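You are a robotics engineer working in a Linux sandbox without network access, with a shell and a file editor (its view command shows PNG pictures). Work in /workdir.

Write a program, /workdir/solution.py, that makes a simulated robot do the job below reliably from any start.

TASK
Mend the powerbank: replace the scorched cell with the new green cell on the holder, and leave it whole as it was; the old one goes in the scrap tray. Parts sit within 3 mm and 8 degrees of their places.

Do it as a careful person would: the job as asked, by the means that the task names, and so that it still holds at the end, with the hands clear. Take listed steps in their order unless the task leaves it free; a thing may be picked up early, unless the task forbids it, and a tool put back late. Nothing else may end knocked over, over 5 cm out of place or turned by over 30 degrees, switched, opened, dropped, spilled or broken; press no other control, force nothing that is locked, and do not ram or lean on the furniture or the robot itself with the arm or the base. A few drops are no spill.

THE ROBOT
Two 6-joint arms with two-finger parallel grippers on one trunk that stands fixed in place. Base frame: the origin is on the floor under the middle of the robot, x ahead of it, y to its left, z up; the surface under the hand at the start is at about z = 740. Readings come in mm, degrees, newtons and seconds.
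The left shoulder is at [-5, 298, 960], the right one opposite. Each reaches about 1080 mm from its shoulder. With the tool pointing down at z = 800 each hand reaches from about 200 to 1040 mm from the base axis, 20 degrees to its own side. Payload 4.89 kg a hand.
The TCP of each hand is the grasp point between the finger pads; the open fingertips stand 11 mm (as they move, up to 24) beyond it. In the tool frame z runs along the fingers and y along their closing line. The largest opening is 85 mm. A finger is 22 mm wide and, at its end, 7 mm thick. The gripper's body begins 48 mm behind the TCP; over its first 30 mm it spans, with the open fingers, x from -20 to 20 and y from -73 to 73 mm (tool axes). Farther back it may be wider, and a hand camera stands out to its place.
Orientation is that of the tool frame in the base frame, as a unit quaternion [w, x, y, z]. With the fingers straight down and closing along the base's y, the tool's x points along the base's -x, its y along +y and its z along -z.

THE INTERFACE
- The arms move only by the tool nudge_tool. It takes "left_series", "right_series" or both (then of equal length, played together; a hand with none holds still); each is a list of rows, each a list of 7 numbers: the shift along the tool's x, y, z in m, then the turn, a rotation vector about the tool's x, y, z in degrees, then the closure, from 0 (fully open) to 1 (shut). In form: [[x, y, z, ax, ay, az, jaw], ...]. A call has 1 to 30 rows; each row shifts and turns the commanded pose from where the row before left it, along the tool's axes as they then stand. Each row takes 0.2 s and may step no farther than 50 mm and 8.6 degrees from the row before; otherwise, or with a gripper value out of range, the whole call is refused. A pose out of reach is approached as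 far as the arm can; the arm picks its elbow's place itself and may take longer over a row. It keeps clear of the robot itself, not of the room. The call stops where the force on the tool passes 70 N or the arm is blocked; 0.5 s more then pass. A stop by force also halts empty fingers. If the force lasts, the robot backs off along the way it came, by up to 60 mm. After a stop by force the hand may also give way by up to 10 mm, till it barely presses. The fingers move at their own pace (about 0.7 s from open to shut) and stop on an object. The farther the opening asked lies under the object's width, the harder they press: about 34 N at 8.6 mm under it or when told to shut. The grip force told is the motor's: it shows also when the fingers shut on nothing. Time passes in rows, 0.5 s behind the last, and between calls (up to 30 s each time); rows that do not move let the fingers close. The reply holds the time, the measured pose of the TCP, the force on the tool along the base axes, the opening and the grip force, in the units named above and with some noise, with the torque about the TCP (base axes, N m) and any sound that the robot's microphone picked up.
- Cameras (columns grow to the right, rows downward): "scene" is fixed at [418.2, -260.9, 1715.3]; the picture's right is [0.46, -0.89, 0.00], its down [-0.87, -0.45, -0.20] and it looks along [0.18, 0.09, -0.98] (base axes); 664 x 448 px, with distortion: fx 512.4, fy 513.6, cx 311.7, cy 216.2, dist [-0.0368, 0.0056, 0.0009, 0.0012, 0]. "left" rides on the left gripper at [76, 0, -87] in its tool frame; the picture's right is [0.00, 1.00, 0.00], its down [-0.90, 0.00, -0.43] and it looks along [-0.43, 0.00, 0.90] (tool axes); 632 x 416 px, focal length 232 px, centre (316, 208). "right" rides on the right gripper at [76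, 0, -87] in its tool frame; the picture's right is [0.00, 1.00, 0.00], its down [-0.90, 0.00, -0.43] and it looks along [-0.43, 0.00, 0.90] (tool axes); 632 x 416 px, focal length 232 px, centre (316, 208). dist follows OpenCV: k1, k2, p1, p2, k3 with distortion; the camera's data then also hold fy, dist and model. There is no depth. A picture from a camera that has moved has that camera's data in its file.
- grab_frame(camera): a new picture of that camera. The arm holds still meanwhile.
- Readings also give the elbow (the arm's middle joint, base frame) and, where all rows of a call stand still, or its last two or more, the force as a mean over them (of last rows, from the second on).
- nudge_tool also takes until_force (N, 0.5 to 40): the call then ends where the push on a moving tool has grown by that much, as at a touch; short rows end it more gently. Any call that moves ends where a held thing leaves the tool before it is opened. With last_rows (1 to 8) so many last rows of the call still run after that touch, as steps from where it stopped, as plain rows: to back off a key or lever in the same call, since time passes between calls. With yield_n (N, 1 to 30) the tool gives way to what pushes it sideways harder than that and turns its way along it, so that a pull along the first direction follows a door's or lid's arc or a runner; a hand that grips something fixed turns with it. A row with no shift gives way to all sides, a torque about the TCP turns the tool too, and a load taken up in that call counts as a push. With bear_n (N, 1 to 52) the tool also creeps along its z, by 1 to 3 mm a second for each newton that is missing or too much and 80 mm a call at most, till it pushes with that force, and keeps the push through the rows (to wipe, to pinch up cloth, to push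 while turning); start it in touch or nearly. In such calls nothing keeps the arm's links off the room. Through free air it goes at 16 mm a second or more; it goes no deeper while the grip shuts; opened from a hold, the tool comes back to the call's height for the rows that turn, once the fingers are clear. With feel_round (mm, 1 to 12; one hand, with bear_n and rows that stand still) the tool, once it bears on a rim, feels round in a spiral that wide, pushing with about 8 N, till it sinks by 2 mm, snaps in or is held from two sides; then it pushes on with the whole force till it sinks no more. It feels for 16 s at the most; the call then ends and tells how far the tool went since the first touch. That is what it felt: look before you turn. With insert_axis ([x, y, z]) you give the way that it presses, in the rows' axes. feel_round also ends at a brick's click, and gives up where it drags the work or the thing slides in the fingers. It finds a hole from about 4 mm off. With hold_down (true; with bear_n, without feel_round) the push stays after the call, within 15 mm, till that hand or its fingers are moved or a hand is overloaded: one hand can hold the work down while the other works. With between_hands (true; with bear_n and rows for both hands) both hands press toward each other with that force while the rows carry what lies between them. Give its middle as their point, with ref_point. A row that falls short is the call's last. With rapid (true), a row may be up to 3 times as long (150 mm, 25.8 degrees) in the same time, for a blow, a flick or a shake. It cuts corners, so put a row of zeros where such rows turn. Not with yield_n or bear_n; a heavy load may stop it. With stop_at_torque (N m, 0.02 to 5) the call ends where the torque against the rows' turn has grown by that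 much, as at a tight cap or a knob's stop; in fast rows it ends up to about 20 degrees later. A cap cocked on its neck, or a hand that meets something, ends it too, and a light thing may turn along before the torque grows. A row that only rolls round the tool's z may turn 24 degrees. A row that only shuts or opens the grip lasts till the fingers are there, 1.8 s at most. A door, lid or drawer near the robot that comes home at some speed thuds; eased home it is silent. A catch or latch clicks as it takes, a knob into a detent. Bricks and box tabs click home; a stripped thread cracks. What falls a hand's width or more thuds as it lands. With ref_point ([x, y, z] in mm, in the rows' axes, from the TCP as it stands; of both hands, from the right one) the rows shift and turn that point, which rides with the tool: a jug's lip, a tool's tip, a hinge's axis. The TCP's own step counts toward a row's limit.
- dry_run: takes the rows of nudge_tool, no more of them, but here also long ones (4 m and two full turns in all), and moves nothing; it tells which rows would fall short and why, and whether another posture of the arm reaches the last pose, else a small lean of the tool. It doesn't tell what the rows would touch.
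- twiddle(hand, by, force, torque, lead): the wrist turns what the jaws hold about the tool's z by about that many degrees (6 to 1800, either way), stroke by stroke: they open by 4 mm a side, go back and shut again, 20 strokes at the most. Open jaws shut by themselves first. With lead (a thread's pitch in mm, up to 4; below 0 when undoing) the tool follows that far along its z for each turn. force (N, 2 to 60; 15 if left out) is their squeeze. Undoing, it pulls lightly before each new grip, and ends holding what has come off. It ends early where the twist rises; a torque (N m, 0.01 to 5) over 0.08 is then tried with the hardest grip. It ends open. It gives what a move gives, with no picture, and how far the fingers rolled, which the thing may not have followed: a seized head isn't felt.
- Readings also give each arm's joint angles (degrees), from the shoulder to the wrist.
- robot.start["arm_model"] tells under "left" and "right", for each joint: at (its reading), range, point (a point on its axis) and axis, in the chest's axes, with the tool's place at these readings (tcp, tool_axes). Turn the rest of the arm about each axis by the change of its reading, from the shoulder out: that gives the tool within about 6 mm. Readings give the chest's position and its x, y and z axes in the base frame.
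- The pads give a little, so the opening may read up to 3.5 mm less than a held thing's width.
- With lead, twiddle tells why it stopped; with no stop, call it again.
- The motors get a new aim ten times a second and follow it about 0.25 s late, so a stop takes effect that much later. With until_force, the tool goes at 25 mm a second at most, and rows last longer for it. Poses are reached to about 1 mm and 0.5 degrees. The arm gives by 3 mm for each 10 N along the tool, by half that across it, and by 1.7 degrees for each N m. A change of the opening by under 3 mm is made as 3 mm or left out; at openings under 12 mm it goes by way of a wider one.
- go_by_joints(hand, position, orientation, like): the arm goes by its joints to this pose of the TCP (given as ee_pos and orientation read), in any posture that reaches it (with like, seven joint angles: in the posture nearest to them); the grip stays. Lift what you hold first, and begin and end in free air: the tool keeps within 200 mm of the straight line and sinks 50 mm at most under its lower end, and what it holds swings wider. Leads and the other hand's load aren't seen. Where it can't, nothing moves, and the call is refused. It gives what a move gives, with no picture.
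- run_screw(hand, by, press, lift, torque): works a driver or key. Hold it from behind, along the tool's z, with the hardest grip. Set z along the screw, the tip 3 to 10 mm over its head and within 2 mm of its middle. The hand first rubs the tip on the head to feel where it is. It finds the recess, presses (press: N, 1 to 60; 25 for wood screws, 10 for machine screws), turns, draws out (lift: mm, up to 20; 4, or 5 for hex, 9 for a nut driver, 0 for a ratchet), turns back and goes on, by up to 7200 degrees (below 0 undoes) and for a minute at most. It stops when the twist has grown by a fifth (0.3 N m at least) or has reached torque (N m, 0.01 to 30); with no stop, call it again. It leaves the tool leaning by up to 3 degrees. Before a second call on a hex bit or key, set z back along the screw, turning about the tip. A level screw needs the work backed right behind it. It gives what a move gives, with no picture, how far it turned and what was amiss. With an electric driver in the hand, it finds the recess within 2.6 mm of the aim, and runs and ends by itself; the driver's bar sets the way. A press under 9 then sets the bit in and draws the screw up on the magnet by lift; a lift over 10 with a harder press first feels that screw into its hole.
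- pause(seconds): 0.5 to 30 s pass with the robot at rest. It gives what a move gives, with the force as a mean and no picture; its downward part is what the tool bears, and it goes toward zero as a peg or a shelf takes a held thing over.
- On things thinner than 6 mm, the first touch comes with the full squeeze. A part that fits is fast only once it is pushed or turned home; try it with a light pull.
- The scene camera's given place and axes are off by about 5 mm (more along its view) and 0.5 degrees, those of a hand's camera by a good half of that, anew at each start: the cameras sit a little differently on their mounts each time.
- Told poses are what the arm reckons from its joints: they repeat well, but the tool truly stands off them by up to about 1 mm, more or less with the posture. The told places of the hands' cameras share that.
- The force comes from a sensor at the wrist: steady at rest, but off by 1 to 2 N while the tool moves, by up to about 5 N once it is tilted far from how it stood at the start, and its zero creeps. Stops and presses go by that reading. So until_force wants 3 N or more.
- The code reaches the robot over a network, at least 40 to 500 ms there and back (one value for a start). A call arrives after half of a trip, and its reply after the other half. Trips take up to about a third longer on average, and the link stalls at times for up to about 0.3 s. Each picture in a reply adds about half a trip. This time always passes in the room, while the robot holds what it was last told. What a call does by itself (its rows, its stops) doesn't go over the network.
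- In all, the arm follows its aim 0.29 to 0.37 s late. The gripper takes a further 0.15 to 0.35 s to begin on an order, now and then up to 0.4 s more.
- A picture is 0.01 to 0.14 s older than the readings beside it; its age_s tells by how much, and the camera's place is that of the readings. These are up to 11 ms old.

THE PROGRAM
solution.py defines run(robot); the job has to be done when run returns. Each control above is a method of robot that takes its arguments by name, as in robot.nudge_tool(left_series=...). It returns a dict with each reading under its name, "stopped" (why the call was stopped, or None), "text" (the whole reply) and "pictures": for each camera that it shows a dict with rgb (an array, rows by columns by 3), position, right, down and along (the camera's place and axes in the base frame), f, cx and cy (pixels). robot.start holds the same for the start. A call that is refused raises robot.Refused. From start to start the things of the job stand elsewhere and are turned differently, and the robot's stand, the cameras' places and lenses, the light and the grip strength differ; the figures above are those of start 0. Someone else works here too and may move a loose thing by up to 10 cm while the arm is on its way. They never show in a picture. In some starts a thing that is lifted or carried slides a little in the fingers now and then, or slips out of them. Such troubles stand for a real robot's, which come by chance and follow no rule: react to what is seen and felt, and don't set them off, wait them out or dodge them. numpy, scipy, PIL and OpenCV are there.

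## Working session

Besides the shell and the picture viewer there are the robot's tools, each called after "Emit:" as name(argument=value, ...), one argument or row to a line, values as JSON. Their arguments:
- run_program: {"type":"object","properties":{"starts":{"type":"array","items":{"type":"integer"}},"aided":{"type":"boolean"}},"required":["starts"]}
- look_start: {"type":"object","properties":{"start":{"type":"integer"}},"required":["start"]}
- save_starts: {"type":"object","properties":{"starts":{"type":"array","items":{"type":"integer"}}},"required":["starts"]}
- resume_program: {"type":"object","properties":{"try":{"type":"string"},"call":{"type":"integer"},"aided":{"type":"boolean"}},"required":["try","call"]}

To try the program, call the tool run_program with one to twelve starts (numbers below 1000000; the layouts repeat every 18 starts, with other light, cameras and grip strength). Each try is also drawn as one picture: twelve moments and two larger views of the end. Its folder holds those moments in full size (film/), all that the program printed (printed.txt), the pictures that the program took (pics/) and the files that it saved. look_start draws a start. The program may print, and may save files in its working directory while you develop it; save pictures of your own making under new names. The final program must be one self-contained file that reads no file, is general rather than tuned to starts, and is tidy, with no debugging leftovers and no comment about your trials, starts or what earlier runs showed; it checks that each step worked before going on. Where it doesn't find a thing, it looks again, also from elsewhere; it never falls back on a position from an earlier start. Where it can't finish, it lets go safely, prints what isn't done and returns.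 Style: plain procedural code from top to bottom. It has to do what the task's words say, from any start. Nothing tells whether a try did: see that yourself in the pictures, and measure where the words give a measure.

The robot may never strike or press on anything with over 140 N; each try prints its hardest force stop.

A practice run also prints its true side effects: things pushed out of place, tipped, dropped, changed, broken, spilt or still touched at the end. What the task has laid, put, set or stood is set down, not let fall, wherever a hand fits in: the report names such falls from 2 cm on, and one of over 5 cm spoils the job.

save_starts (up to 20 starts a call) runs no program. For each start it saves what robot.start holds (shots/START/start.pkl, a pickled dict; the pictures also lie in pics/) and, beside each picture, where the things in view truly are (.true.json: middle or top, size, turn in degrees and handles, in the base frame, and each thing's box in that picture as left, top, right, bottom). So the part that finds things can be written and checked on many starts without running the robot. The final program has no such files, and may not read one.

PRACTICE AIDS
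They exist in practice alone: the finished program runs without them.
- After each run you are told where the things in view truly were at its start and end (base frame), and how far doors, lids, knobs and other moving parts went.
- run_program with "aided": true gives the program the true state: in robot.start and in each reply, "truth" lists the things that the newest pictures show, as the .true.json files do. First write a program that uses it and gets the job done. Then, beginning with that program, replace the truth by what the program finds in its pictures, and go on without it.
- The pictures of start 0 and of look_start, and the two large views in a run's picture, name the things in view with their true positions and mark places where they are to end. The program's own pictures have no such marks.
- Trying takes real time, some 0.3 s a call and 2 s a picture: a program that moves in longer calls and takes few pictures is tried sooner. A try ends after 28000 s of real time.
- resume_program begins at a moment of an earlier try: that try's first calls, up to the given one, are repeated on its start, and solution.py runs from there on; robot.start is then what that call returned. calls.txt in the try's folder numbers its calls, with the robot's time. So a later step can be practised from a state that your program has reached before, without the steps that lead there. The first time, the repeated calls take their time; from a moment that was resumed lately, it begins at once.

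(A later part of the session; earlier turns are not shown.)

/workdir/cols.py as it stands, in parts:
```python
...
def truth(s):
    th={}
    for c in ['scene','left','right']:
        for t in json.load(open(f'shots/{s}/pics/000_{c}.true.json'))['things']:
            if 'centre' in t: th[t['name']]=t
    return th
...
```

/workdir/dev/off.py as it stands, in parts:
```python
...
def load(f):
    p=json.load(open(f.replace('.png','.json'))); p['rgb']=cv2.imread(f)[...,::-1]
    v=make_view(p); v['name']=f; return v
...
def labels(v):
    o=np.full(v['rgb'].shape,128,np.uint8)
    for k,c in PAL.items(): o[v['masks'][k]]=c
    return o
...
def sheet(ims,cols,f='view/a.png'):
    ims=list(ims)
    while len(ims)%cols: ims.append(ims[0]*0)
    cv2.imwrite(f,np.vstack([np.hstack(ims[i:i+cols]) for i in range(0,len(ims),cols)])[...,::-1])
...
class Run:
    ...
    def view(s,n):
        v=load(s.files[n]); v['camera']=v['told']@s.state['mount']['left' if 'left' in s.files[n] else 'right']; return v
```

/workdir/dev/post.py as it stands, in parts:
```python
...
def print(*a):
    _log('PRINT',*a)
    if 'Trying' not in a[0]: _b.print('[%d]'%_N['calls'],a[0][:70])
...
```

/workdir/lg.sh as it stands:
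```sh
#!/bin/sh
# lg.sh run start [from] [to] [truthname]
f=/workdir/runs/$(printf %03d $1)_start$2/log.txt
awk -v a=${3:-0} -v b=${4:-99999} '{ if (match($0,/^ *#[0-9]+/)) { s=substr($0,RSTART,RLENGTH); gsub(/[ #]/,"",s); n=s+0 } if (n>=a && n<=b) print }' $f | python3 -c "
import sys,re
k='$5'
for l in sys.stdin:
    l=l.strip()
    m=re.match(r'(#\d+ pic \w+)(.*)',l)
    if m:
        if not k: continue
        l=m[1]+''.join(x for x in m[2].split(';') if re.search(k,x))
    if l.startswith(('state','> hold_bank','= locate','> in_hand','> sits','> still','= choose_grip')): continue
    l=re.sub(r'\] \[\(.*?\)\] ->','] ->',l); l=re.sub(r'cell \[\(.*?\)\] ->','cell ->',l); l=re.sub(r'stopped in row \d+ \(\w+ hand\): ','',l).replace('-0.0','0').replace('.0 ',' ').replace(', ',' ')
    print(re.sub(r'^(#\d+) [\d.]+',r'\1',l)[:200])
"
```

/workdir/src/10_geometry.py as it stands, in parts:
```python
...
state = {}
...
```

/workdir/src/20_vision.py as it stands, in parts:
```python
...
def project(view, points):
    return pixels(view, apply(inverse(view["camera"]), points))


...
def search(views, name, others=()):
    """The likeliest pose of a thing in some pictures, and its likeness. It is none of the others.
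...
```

```bash
cd /workdir && ./lg.sh 19 22 322 378 'greence' | cut -c1-170 | grep -v ' w 8[45]' | head -70; echo ......;  ./lg.sh 19 22 484 580 'greence' | cut -c1-170 | grep -v ' w 8[45]' | grep -v 'pic' | head -70
```

```text
#322 r (825.9 -256.7 793 -139.7 0.1 0.0) F [0.3 0.3 0.6] w 27.3 0.2
#323 r (825.8 -256.7 769.5 -139.7 0.1 0.0) F [0.8 0.4 1.5] w 27.3 0.1
#324 r (826.2 -256.8 769.6 -139.7 -0.3 -0.1) F [0.8 0.5 3.2] w 17.7 38.1
#325 r (825.7 -256.8 779.2 -139.6 -0.4 -0.2) F [-0.1 -0.2 -0.1] w 17.7 37.3
#326 r (825.9 -256.3 808.3 -139.6 -0.4 -0.2) F [0.0 0.5 -0.7] w 17.7 37.4
INJECT slip new cell 2 5
#327 r (759.4 -154.5 808.3 -110.2 -0.5 5.3) F [0.7 0.4 0.7] w 25.5 0.1
#328 r (759.4 -154.5 808.3 -110.2 -0.5 5.4) F [0.9 0.0 0.6] w 25.5 0.0
#329 r (757.6 -152.9 828.6 -110.2 -0.4 5.3) F [0.6 0.6 0.6] w 25.5 0.1
#330 r (757.5 -153.1 828.7 -110.2 -0.5 5.4) F [0.8 0.5 0.3] w 0 30.8
PRINT Trying again: the new cell slipped out of the fingers.
> empty_hand
#331 r (709.7 -248.6 1049.8 -179.8 -0.1 -0.1) F [0.8 0.8 -0.1] w 0 30.8
#332 pic right greence[789 -163 751] -111 11 greence[936 -272 749] -110 124
#334 pic right greence[789 -163 751] -111 11 greence[936 -272 749] -110 124
#335 pic left greence[789 -163 751] -111 11 greence[936 -272 749] -110 124
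~ refine new cell [v334,v335] d (-0.3 0.5 -0.3 -0.6 -0.3 0.0) like 0.15 0.20
= sits -> False
> fetch new cell
> locate new cell
#337 pic right greence[789 -163 751] -111 11 greence[936 -272 749] -110 124
#339 pic right greence[789 -163 751] -111 11 greence[936 -272 749] -110 124
= search [v337,v339] new cell -> [None,-1.00]
#341 pic right greence[789 -163 751] -111 11 greence[936 -272 749] -110 124
= search [v341] new cell -> [(785.9 -175 749.1 69.2 0 0),0.68]
#343 pic right greence[789 -163 751] -111 11 greence[936 -272 749] -110 124
#345 pic right greence[789 -163 751] -111 11 greence[936 -272 749] -110 124
= search [v343,v345] new cell -> [None,-1.00]
#347 pic right greence[789 -163 751] -111 11 greence[936 -272 749] -110 124
= search [v347] new cell -> [(784.9 -175.6 749 69 0 0.0),0.67]
#349 pic right greence[789 -163 751] -111 11 greence[936 -272 749] -110 124
#351 pic right greence[789 -163 751] -111 11 greence[936 -272 749] -110 124
= search [v349,v351] new cell -> [None,-1.00]
#353 pic right greence[789 -163 751] -111 11 greence[936 -272 749] -110 124
= search [v353] new cell -> [(786.6 -174.4 749.1 68.3 0 0.0),0.64]
#355 pic right greence[789 -163 751] -111 11 greence[936 -272 749] -110 124
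#357 pic right greence[789 -163 751] -111 11 greence[936 -272 749] -110 124
= search [v355,v357] new cell -> [None,-1.00]
PRINT Trying again: the new cell is nowhere to be seen.
> empty_hand
#359 pic right greence[789 -163 751] -111 11 greence[936 -272 749] -110 124
#361 pic right greence[789 -163 751] -111 11 greence[936 -272 749] -110 124
#362 pic left greence[789 -163 751] -111 11 greence[936 -272 749] -110 124
~ refine new cell [v361,v362] d (-0.6 0.2 -0.4 -0.3 -0.4 0.0) like 0.15 0.20
= sits -> False
> fetch new cell
> locate new cell
#364 pic right greence[789 -163 751] -111 11 greence[936 -272 749] -110 124
#366 pic right greence[789 -163 751] -111 11 greence[936 -272 749] -110 124
= search [v364,v366] new cell -> [(784.7 -174.9 755.8 69.5 -0.1 0),0.64]
#368 pic right greence[789 -163 751] -111 11 greence[936 -272 749] -110 124
> pick_up new cell (784.7 -174.9 755.8 69.5 -0.1 0) G(784.6 -174.9 774.8 -110.5 0.1 0) w18 o27 c5
#370 pic right greence[789 -163 751] -111 11 greence[936 -272 749] -110 124
~ refine new cell [v370] d (-1 0.4 0 -0.6 0 0) like 0.59
= still_there -> (783.9 -175.7 755.8 68.9 -0.1 0.0)
#371 r (784.6 -175 815.5 -110.7 0.3 -0.2) F [1.5 0.2 0.6] w 27.3 0.1
#372 r (783.7 -175.5 799.3 -111.2 0 0.0) F [0.3 -0.7 -0.1] w 27.3 0.0
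#373 r (784 -175.4 775.2 -111.2 0 0.0) F [0.8 0.2 0.8] w 27.3 0.1
#374 r (784.1 -175.7 776.1 -111.2 0 0.0) F [0.5 0.2 3.0] w 16.8 37.3
#375 r (783.5 -175.6 784.7 -111.2 0 0.0) F [0.9 -0.1 -0.2] w 0 28.6 the held thing left the tool; the commanded pose is now the measured one
PRINT Trying again: the new cell slipped out of the fingers.
> empty_hand
#376 r (783.3 -175.5 819.9 -111.2 0 0.0) F [0.8 0.5 0.4] w 0 27.7
#377 r (707.9 -247.7 1050.3 -180 -0.2 -0.2) F [0.8 0.8 -0.3] w 0 27.8
#378 pic right greence[790 -164 751] -110 34 greence[936 -272 749] -110 124
......
= search [v484] new cell -> [(788.4 -175.1 749.1 72.3 0 0.0),0.58]
= search [v486,v488] new cell -> [(785.9 -176.3 755.8 69.6 -0.1 0.0),0.63]
~ refine new cell [v492] d (2 1.4 0 0.1 0 0.0) like 0.61
= still_there -> (785.3 -174 755.8 69.7 -0.1 0)
#493 r (778.2 -197.1 815 69.5 0.1 -0.2) F [0.7 -0.3 0.5] w 26.7 0.0
#494 r (777.1 -194.6 798.4 69.5 -0.2 0.1) F [1.3 0.1 0.6] w 26.7 0.0
#495 r (777.2 -194.6 775.1 69.5 -0.2 0.3) F [0.4 -0.1 1.6] w 26.7 0.1
#496 r (778 -194.4 783.2 70 -0.4 0.1) F [-1.6 -0.5 15.4] w 0 27.8
PRINT Trying again: the fingers did not close on the new cell.
> empty_hand
#497 r (777.5 -194.9 807.1 70 -0.1 0.2) F [0.7 0.2 0.0] w 0 30.7 the held thing left the tool; the commanded pose is now the measured one
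PRINT Trying again: the load is slipping from the fingers.
> empty_hand
#498 r (777.4 -194.9 819.9 70 -0.2 0.3) F [0.6 0.2 -0.4] w 0 31.2
#499 r (706.2 -247.5 1049.7 -179.9 0.2 -0.2) F [1.7 0.3 -0.6] w 0 30.6
~ refine new cell [v502,v503] d (0 0.5 -0.1 -0.5 -0.2 0.0) like 0.14 0.20
= sits -> False
> fetch new cell
> locate new cell
= search [v505,v507] new cell -> [None,-1.00]
= search [v509] new cell -> [(787.2 -174.6 749.1 71.4 0 0.0),0.67]
= search [v511,v513] new cell -> [(785.5 -176.8 756.7 69.7 -0.1 0.0),0.63]
~ refine new cell [v517] d (-3.5 0.2 0 0.1 0 0.0) like 0.63
= still_there -> (784.1 -180 756.7 69.8 -0.1 0.0)
#518 r (791.6 -178.8 814.8 -110.4 0.2 -9.1) F [1.1 0.0 0.3] w 26.7 0.1
#519 r (789.9 -182.4 798.9 -110 0 -9.0) F [0.9 0.2 -0.4] w 26.7 0.1
#520 r (786.9 -180.6 775.6 -110.1 0.1 -8.9) F [1.0 0.3 0.3] w 26.7 0.0
#521 r (787.2 -180.7 777 -110.1 0.1 -8.9) F [0.9 -0.3 3.5] w 15.9 37.6
#522 r (786.5 -180.7 786.8 -110.1 0.1 -8.9) F [0.6 -0.2 0.0] w 0 30.3 the held thing left the tool; the commanded pose is now the measured one
PRINT Trying again: the new cell slipped out of the fingers.
> empty_hand
#523 r (786.1 -180.8 819.8 -110.1 0.1 -8.9) F [0.6 -0.4 -0.4] w 0 31.1
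#524 r (707.7 -247.7 1049.3 -179.8 0.2 0.0) F [1.8 0.3 -0.1] w 0 30.3
~ refine new cell [v527,v528] d (0 0.5 0 -0.5 -0.1 0.0) like 0.15 0.20
= sits -> False
> fetch new cell
> locate new cell
= search [v530,v532] new cell -> [(785.5 -176.5 756.6 70.2 0 0.0),0.61]
~ refine new cell [v536] d (-3.8 0.4 0 -0.8 0 0) like 0.45
= still_there -> (783.8 -179.9 756.6 69.3 0 0.0)
#537 r (779.2 -174 814.7 -109.7 -0.2 8.8) F [0.6 0.2 0.8] w 26.7 0.0
#538 r (777.2 -177.7 798.9 -110.7 0.3 9.1) F [1.6 0.4 -0.1] w 26.7 0.1
#539 r (780.7 -178.8 777.9 -110.7 0.3 9.1) F [0.7 0.4 1.6] w 26.7 0.3 TOUCH
#540 r (780.3 -178.4 783.1 -110.5 0.2 9.2) F [-3.8 1.0 11.7] w 0 27.7
PRINT Trying again: the fingers did not close on the new cell.
> empty_hand
#541 r (780.7 -179.1 804.9 -110.7 0.3 9.1) F [0.6 0.4 -0.2] w 0 30.7 the held thing left the tool; the commanded pose is now the measured one
PRINT Trying again: the load is slipping from the fingers.
> empty_hand
#542 r (780.5 -179.2 819.9 -110.7 0.3 9.1) F [0.9 0.4 -0.1] w 0 31.0
#543 r (707.7 -248 1050.2 180 0 0.1) F [1.0 0.6 0.4] w 0 31.0
~ refine new cell [v546,v547] d (0 0.5 0 -0.5 -0.1 0.0) like 0.15 0.20
= sits -> False
> fetch new cell
> locate new cell
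= search [v549,v551] new cell -> [None,-1.00]
= search [v553] new cell -> [(786.7 -174.3 749.1 70.8 0 0.0),0.67]
= search [v555,v557] new cell -> [None,-1.00]
= search [v559] new cell -> [(785.2 -175.8 749 69.6 0 0.0),0.66]
= search [v561,v563] new cell -> [None,-1.00]
= search [v565] new cell -> [(787 -174.9 749.1 70.7 0 0.0),0.64]
= search [v567,v569] new cell -> [(785.4 -176.8 757.7 69.8 -0.1 0.0),0.61]
~ refine new cell [v573] d (4.2 1.2 0 -0.1 0 0) like 0.61
= still_there -> (785.7 -172.4 757.7 69.7 -0.1 0.0)
#574 r (777.3 -197.5 815.3 69.6 -0.1 0.3) F [1.1 -0.2 -0.1] w 22.3 0.1
#575 r (777.7 -192.7 801.6 69.6 0.3 -0.1) F [0.7 0.0 0.3] w 22.3 0.0
#576 r (777.8 -193 777.4 69.6 -0.1 -0.3) F [0.7 0.5 -0.1] w 22.3 0.1
#577 r (778.6 -192.8 783.4 69.6 -0.3 -0.6) F [-0.6 -1.4 11.5] w 0 27.6
PRINT Trying again: the fingers did not close on the new cell.
> empty_hand
```

View /workdir/runs/019_start22/film.png

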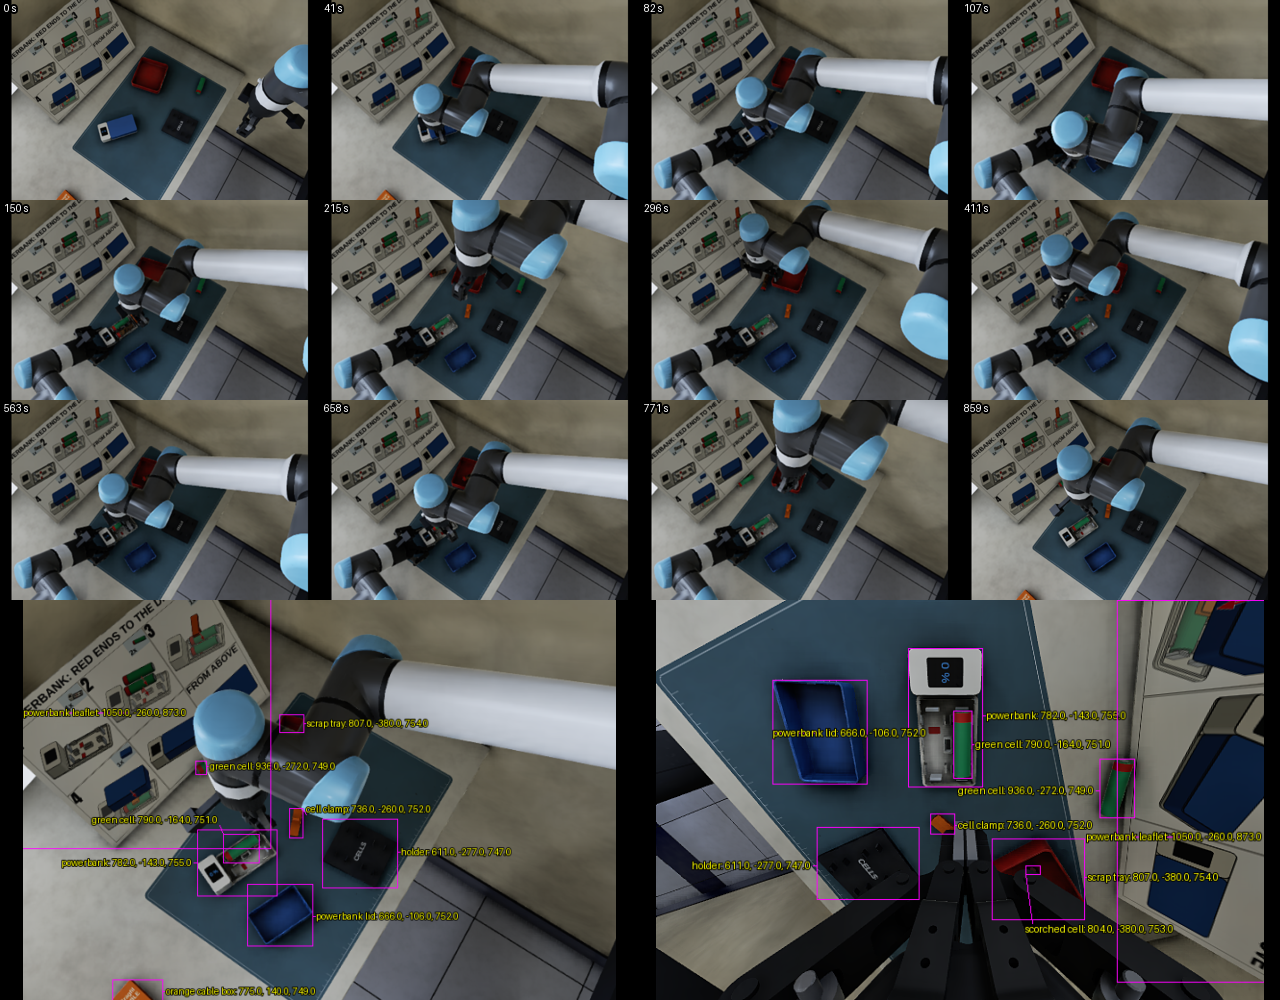

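```bash
cd /workdir && ./lg.sh 19 22 50 75 'pblid' | cut -c1-170; grep -o 'pblid[^;]*' runs/01[6-9]_*/log.txt | awk '{print $1,$NF}' | sed 's/:pblid\[[0-9]*//' | sort | uniq -c | awk '$3>20' 
```

```text
#50 r (775.6 -159.3 825 -110 -0.2 -0.1) F [-0.1 0.7 -0.8] w 85.3 0.1
#51 pic right pblid[776 -159 758] -110 0
#52 pic left pblid[776 -159 758] -110 0
~ refine lid [v51,v52] d (-0.2 0 0.3 0 0.3 0.2) like 0.95 0.83
= sits -> True
> pull_out lid
#53 r (775.6 -159 824.8 -109.9 -0.3 -0.2) F [0.2 0.7 -0.6] w 74.5 0.1
#54 r (775.2 -159 792.9 -109.8 0.1 0.1) F [0.4 -0.1 0.1] w 73.9 0.1
#55 r (775.7 -159 768.9 -109.8 0.1 0.1) F [0.6 0.2 0.0] w 73.9 0.0
#56 r (775.7 -159.1 769.1 -109.8 0.1 0.1) F [-0.3 0.3 -0.5] w 60 37.5
#57 r (775.7 -159.4 778.6 -109.8 0.1 0.1) F [-0.1 0.2 -0.7] w 60 37.5 heard: pop
#58 r (775.4 -159.2 803.2 -109.8 0.1 0.1) F [0.1 0.1 -0.7] w 60 37.3
> set_aside
= choose_spot lid -> (675.5 -98.5 752 -109.9 0 0.0)
INJECT slip lid 1 5
#59 r (695.6 -110.7 802.9 -109.8 0.1 0.2) F [-0.3 0.3 -0.4] w 68.7 0.0
#60 r (695.7 -110.7 803 -109.8 0.1 0.1) F [-0.4 0.0 -0.4] w 68.7 0.1
#61 r (695.6 -110.9 822.6 -109.8 0.1 0.1) F [0.3 0.5 -0.8] w 68.7 0.1
#62 r (695.4 -110.5 823.1 -109.8 0.1 0.1) F [-0.1 0.4 -0.9] w 0 30.9
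PRINT Trying again: the lid slipped out of the fingers.
> empty_hand
#63 r (707.5 -247.3 1050.2 179.9 -0.1 0.2) F [0.0 0.3 -0.1] w 0 30.9
#64 pic right pblid[666 -106 752] -112 180
#65 r (775.2 -158.5 824.9 -110.1 0 0.0) F [0.4 -0.2 0.5] w 85.3 0.0
#66 pic right pblid[666 -106 752] -112 180
#67 pic left pblid[666 -106 752] -112 180
~ refine lid [v66,v67] d (0 0 0 0 0 0) like 0.00 03
= sits -> False
> locate lid
#68 r (710.4 -75.4 844.8 179.9 0.2 0) F [0.2 -0.2 0.0] w 85.3 0.1
#69 pic right pblid[666 -106 752] -112 180
#70 r (710 -145.5 845.3 180 0 -0.2) F [0.1 0.5 -0.3] w 85.3 0.0
#71 pic right pblid[666 -106 752] -112 180
= search [v69,v71] lid [] -> [(665.3 -106 752.7 67.8 0 -0.2),0.91]
> persist take_off clamp
#72 r (776.3 -159.1 824.6 -110.1 -0.2 -0.3) F [-0.1 0.1 -0.3] w 85.3 0.0
#73 pic right pblid[666 -106 752] -112 180
#74 pic left pblid[666 -106 752] -112 180
~ refine clamp [v73,v74] d (0.1 0 0.3 0.1 1.4 0.3) like 0.93 0.90
= sits -> True
> pull_out clamp
#75 r (776.1 -158.9 825.1 -110.1 -0.2 -0.3) F [-0.5 0.1 0.0] w 64.4 0.0
      2 runs/016_start18/log.txt, 26
      4 runs/016_start18/log.txt, 27
      2 runs/016_start18/log.txt, 29
      4 runs/016_start18/log.txt, 30
      6 runs/018_start18/log.txt, 27
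      4 runs/018_start23/log.txt, 27
      6 runs/019_start19/log.txt, 27
    200 runs/019_start22/log.txt, 180
      6 runs/019_start24/log.txt, 31
      1 runs/019_start24/log.txt, 34
      1 runs/019_start24/log.txt, 35
      2 runs/019_start24/log.txt, 36
```

```bash
cd /workdir && cat dev/off.py | head -80; cat sh.py; python3 - <<'E'
import json,glob
for s in (0,1,2,3,4,22):
    f=sorted(glob.glob(f'shots/{s}/pics/*scene.true.json'))
    if not f: continue
    d=json.load(open(f[0]))
    d=d if isinstance(d,list) else d.get('things',d)
    for t in d:
        if 'leaf' in str(t.get('name')): print(s,t)
E
```

```text
import json,glob,os,sys,time
import warnings; warnings.filterwarnings("ignore",message="Gimbal")
for f in sorted(glob.glob('/workdir/src/*.py')): exec(compile(open(f).read(),f,'exec'))
np.set_printoptions(precision=2,suppress=True,linewidth=200)
def load(f):
    p=json.load(open(f.replace('.png','.json'))); p['rgb']=cv2.imread(f)[...,::-1]
    v=make_view(p); v['name']=f; return v
def six(T): return np.r_[T[:3,3],Rotation.from_matrix(T[:3,:3]).as_euler('ZYX',degrees=True)]
PAL={MAT:(0,90,90),BLACK:(40,0,40),WHITE:(255,255,255),BLUE:(0,0,255),GREEN:(0,255,0),BROWN:(140,100,40),ORANGE:(255,160,0),RED:(255,0,0)}
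def labels(v):
    o=np.full(v['rgb'].shape,128,np.uint8)
    for k,c in PAL.items(): o[v['masks'][k]]=c
    return o
def overlay(v,items,size=600,lab=False,half=None):
    O=[outline(v,SHAPES[n],inverse(v['camera'])@T) for n,T in items]
    allp=np.vstack([o[1] for o in O]+[project(v,items[0][1][:3,3])[None]]); c=(allp.min(0)+allp.max(0))/2; h=half or (allp.max(0)-allp.min(0)).max()/2+15
    s=size/2/h; M=np.array([[s,0,size/2-s*c[0]],[0,s,size/2-s*c[1]]])
    im=labels(v) if lab else (255*(v['rgb']/255)**0.75).astype(np.uint8)
    im=cv2.warpAffine(im,M,(size,size),flags=cv2.INTER_NEAREST if lab else cv2.INTER_CUBIC)
    for p in allp[:-1]: cv2.circle(im,tuple(int(x) for x in np.round((M@np.r_[p,1])*8)),10,(255,255,0),-1,cv2.LINE_AA,3)
    return im
def sheet(ims,cols,f='view/a.png'):
    ims=list(ims)
    while len(ims)%cols: ims.append(ims[0]*0)
    cv2.imwrite(f,np.vstack([np.hstack(ims[i:i+cols]) for i in range(0,len(ims),cols)])[...,::-1])
import pickle,re
class Run:
    def __init__(s,n,k='*'):
        s.d=glob.glob('/workdir/runs/%03d_start%s'%(n,k))[0]
        s.state=pickle.load(open(s.d+'/state.pkl','rb')); state.update(s.state)
        s.lines=open(s.d+'/log.txt').read().split('\n')
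        files=sorted(f for f in glob.glob(s.d+'/pics/*.png') if not os.path.basename(f).startswith('000_'))
        s.files={}; s.tool={}; s.truth={}; k=0; last=None
        for l in s.lines:
            m=re.match(r' *#(\d+) pic (\w+)(.*)',l)
            if m:
                s.files[int(m[1])]=files[k]; assert m[2] in files[k]; k+=1; s.tool[int(m[1])]=last
                s.truth[int(m[1])]={a:pose(*eval(b),int(c)) for a,b,c in re.findall(r'(\w+)(\[.*?\]) (-?\d+)',m[3])}
            m=re.match(r' *#(\d+) \S+ r \((.*?)\)',l)
            if m: last=pose(*map(float,m[2].split()))@DOWN
    def view(s,n):
        v=load(s.files[n]); v['camera']=v['told']@s.state['mount']['left' if 'left' in s.files[n] else 'right']; return v
# sh.py run/start:call ...   overlay of the last close search at or before the call
exec(open('dev/off.py').read())
ims=[]
for a in sys.argv[1:]:
    r,s,c=map(int,re.split('[/:]',a)); R=Run(r,s); last=None
    for l in R.lines:
        m=re.search(r'= search \[v(\d+),v(\d+)\] (.*?) \[.*-> \[\((.*?)\),([-\d.]+)',l)
        if m and int(m[2])<=c: last=m
    m=last; P=pose(*map(float,m[4].split()))
    key={'lid':'pblid','clamp':'cellcla','old cell':'scorche','new cell':'greence','good cell':'greence','tray':'scraptr'}.get(m[3],'pb')
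    t=[l for l in R.lines if l.strip().startswith('#%s pic'%m[2])][0]
    print(a,m[3],m[4],m[5],'| true',re.findall(key+r'(\[.*?);',t))
    ims+=[overlay(R.view(int(m[k])),[(m[3],P)],320,half=70) for k in(1,2)]
sheet(ims,4)
```

```bash
cd /workdir && ls shots | head -40 | tr '\n' ' '; ls shots/0 pics | head -12; cat > t8.py <<'E'
exec(open('dev/off.py').read())
ims=[]
def crop(v,P,half=95,size=400):
    c=project(v,P[:3,3]); s=size/2/half; M=np.array([[s,0,size/2-s*c[0]],[0,s,size/2-s*c[1]]])
    return cv2.warpAffine((255*(v['rgb']/255)**0.7).astype(np.uint8),M,(size,size),flags=cv2.INTER_CUBIC)
R=Run(19,22)
for n in (69,71): ims.append(crop(R.view(n),R.truth[n]['pblid']))
for r,s in ((19,19),(19,24)):
    R=Run(r,s)
    m=[m for m in (re.search(r'= search \[v(\d+),v(\d+)\] lid',l) for l in R.lines) if m][-1]
    for n in (int(m[1]),int(m[2])): ims.append(crop(R.view(n),R.truth[n]['pblid']))
sheet(ims,3)
E
python3 t8.py
```

```text
0 1 10 11 12 13 14 15 16 17 18 19 2 20 21 22 23 24 25 26 27 28 29 3 30 31 32 33 34 35 4 5 6 7 8 9 pics:

shots/0:
pics
start.pkl
```

View /workdir/view/a.png

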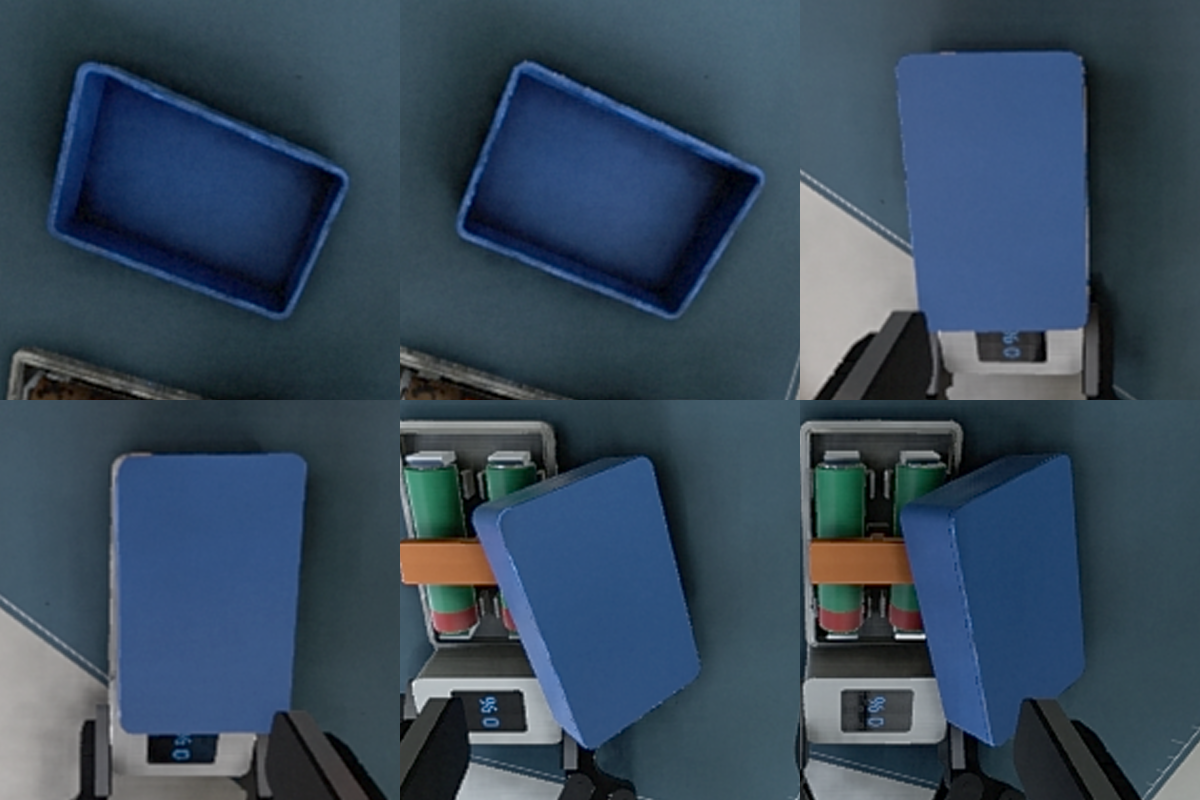

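```bash
cd /workdir && ls shots/0/pics; python3 - <<'E'
import json,glob,pickle
for s in range(0,18):
    out=[]
    for f in sorted(glob.glob(f'shots/{s}/pics/*scene*true.json')):
        d=json.load(open(f))
        d=d if isinstance(d,list) else d.get('things',d)
        for t in d:
            n=json.dumps(t)
            if 'leaflet' in n and s==0: print(n[:400])
            if 'leaflet' in n: out.append({k:v for k,v in t.items() if k in('middle','turn','size','top')})
    r=sorted(glob.glob(f'runs/01*_start{s}/state.pkl'))
    if r: out.append(pickle.load(open(r[-1],'rb'))['mat'].round().tolist())
    print(s,out)
E
```

```text
000_left.json
000_left.png
000_left.true.json
000_right.json
000_right.png
000_right.true.json
000_scene.json
000_scene.png
000_scene.true.json
0 []
1 [[[542.0, -492.0], [882.0, -5.0]]]
2 [[[492.0, -548.0], [830.0, -62.0]]]
3 [[[440.0, -598.0], [778.0, -105.0]]]
4 [[[542.0, -498.0], [878.0, -8.0]]]
5 [[[440.0, -488.0], [775.0, -8.0]]]
6 [[[592.0, -492.0], [925.0, -8.0]]]
7 [{'size': [420.0, 193.0, 265.0]}, [[395.0, -495.0], [730.0, -8.0]]]
8 [[[545.0, -542.0], [880.0, -55.0]]]
9 [[[485.0, -498.0], [832.0, 2.0]]]
10 [{'size': [420.0, 193.0, 265.0]}, [[590.0, -492.0], [930.0, -5.0]]]
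11 [[[488.0, -502.0], [825.0, -10.0]]]
12 [[[540.0, -495.0], [880.0, -5.0]]]
13 [[[540.0, -490.0], [878.0, -5.0]]]
14 [[[495.0, -500.0], [832.0, -10.0]]]
15 [{'size': [420.0, 193.0, 265.0]}, [[335.0, -495.0], [630.0, -8.0]]]
16 [{'size': [420.0, 193.0, 265.0]}, [[440.0, -598.0], [782.0, -102.0]]]
17 [[[492.0, -490.0], [832.0, 0.0]]]
```

```bash
cd /workdir && python3 - <<'E'
import json,glob,pickle
for s in range(0,18):
    out=None
    for f in sorted(glob.glob(f'shots/{s}/pics/*true.json')):
        d=json.load(open(f))
        d=d if isinstance(d,list) else d.get('things',d)
        for t in d:
            n=json.dumps(t)
            if 'leaflet' in n: out={k:v for k,v in t.items() if k not in('box','name','size')}
    r=sorted(glob.glob(f'runs/01*_start{s}/state.pkl'))
    if r and out: print(s,out,pickle.load(open(r[-1],'rb'))['mat'].round().tolist())
E
cat > t8.py <<'E'
exec(open('dev/off.py').read())
R=Run(19,22); print(state['mat'])
a=R.view(341)
ims=[(255*(a['rgb']/255)**0.7).astype(np.uint8),labels(a)]
for im in ims:
  for x in (880,900,920,940,960):
    p=project(a,[[x,-450,740],[x,-50,740]]).astype(int); cv2.line(im,tuple(p[0]),tuple(p[1]),(255,255,0),1)
sheet(ims,2)
E
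python3 t8.py
```

```text
7 {'centre': [852.0, -181.0, 873.0], 'yaw': -87.0, 'tilt': 0, 'foot_top_z': [740.0, 1005.0]} [[395.0, -495.0], [730.0, -8.0]]
10 {'centre': [1091.0, -211.0, 873.0], 'yaw': -104.0, 'tilt': 0, 'foot_top_z': [740.0, 1005.0]} [[590.0, -492.0], [930.0, -5.0]]
15 {'centre': [780.0, -180.0, 873.0], 'yaw': -77.0, 'tilt': 0, 'foot_top_z': [740.0, 1005.0]} [[335.0, -495.0], [630.0, -8.0]]
16 {'centre': [874.0, -295.0, 873.0], 'yaw': -90.0, 'tilt': 0, 'foot_top_z': [740.0, 1005.0]} [[440.0, -598.0], [782.0, -102.0]]
[[ 542.5  -487.5 ]
 [ 877.34   -7.5 ]]
```

View /workdir/view/a.png

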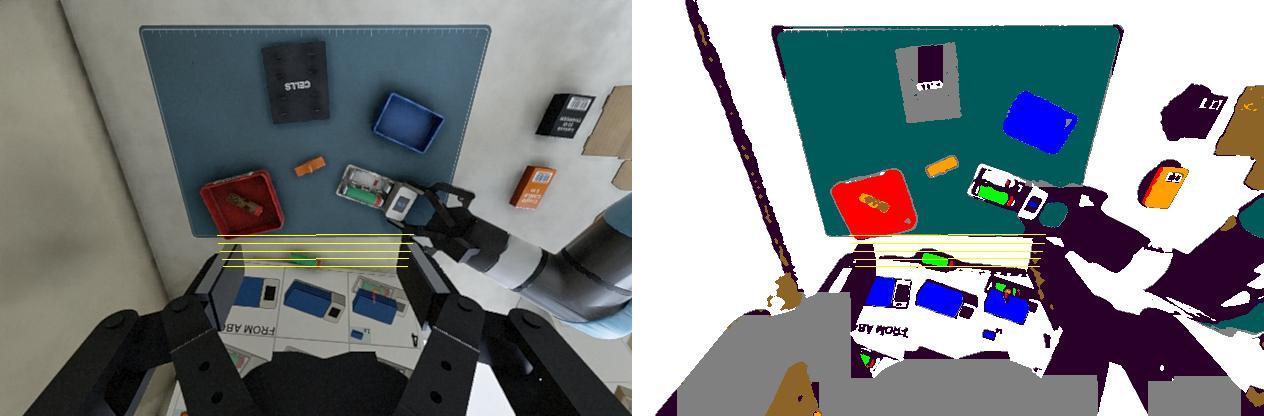

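```bash
cd /workdir && python3 - <<'E'
import glob,re
for f in sorted(glob.glob('runs/01*/log.txt')):
    L=open(f).read().split('\n'); out=[]
    for i,l in enumerate(L):
        if 'slipped out' in l and 'PRINT' in l and not any('INJECT' in x for x in L[max(0,i-12):i]):
            m=[re.match(r' *#(\d+) ([\d.]+) r \((\S+) (\S+) (\S+).*? w (\S+) (\S+)',x) for x in L[max(0,i-14):i]]
            m=[x for x in m if x][-3:]
            out.append(l.split('the ')[1].split(' slipped')[0]+' '+' > '.join(f'#{x[1]} z{float(x[5]):.0f} w{x[6]}/{x[7]}' for x in m))
    for o in out: print(f.split('/')[1],o)
E
```

```text
012_start2 lid #164 z804 w60.1/41.2 > #165 z804 w60.1/40.8 > #166 z804 w0.0/35.3
015_start15 old cell #77 z774 w21.3/0.1 > #78 z774 w17.6/31.0 > #79 z785 w0.0/22.7
015_start17 new cell #104 z778 w18.0/36.2 > #105 z808 w18.0/35.6 > #106 z808 w0.0/28.9
016_start18 new cell #178 z780 w17.6/44.1 > #179 z809 w17.6/44.1 > #180 z809 w0.0/33.3
019_start22 new cell #373 z775 w27.3/0.1 > #374 z776 w16.8/37.3 > #375 z785 w0.0/28.6
019_start22 new cell #520 z776 w26.7/0.0 > #521 z777 w15.9/37.6 > #522 z787 w0.0/30.3
019_start26 new cell #145 z769 w17.6/24.5 > #146 z779 w17.6/24.3 > #147 z803 w0.0/20.1
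019_start26 new cell #308 z772 w64.8/24.5 > #309 z802 w65.2/0.3 > #310 z802 w11.5/1.7
019_start26 new cell #357 z769 w18.0/24.8 > #358 z779 w15.1/24.9 > #359 z793 w0.0/20.0
019_start26 clamp #403 z768 w4.3/21.9 > #404 z778 w4.3/21.5 > #405 z809 w0.0/19.6
```

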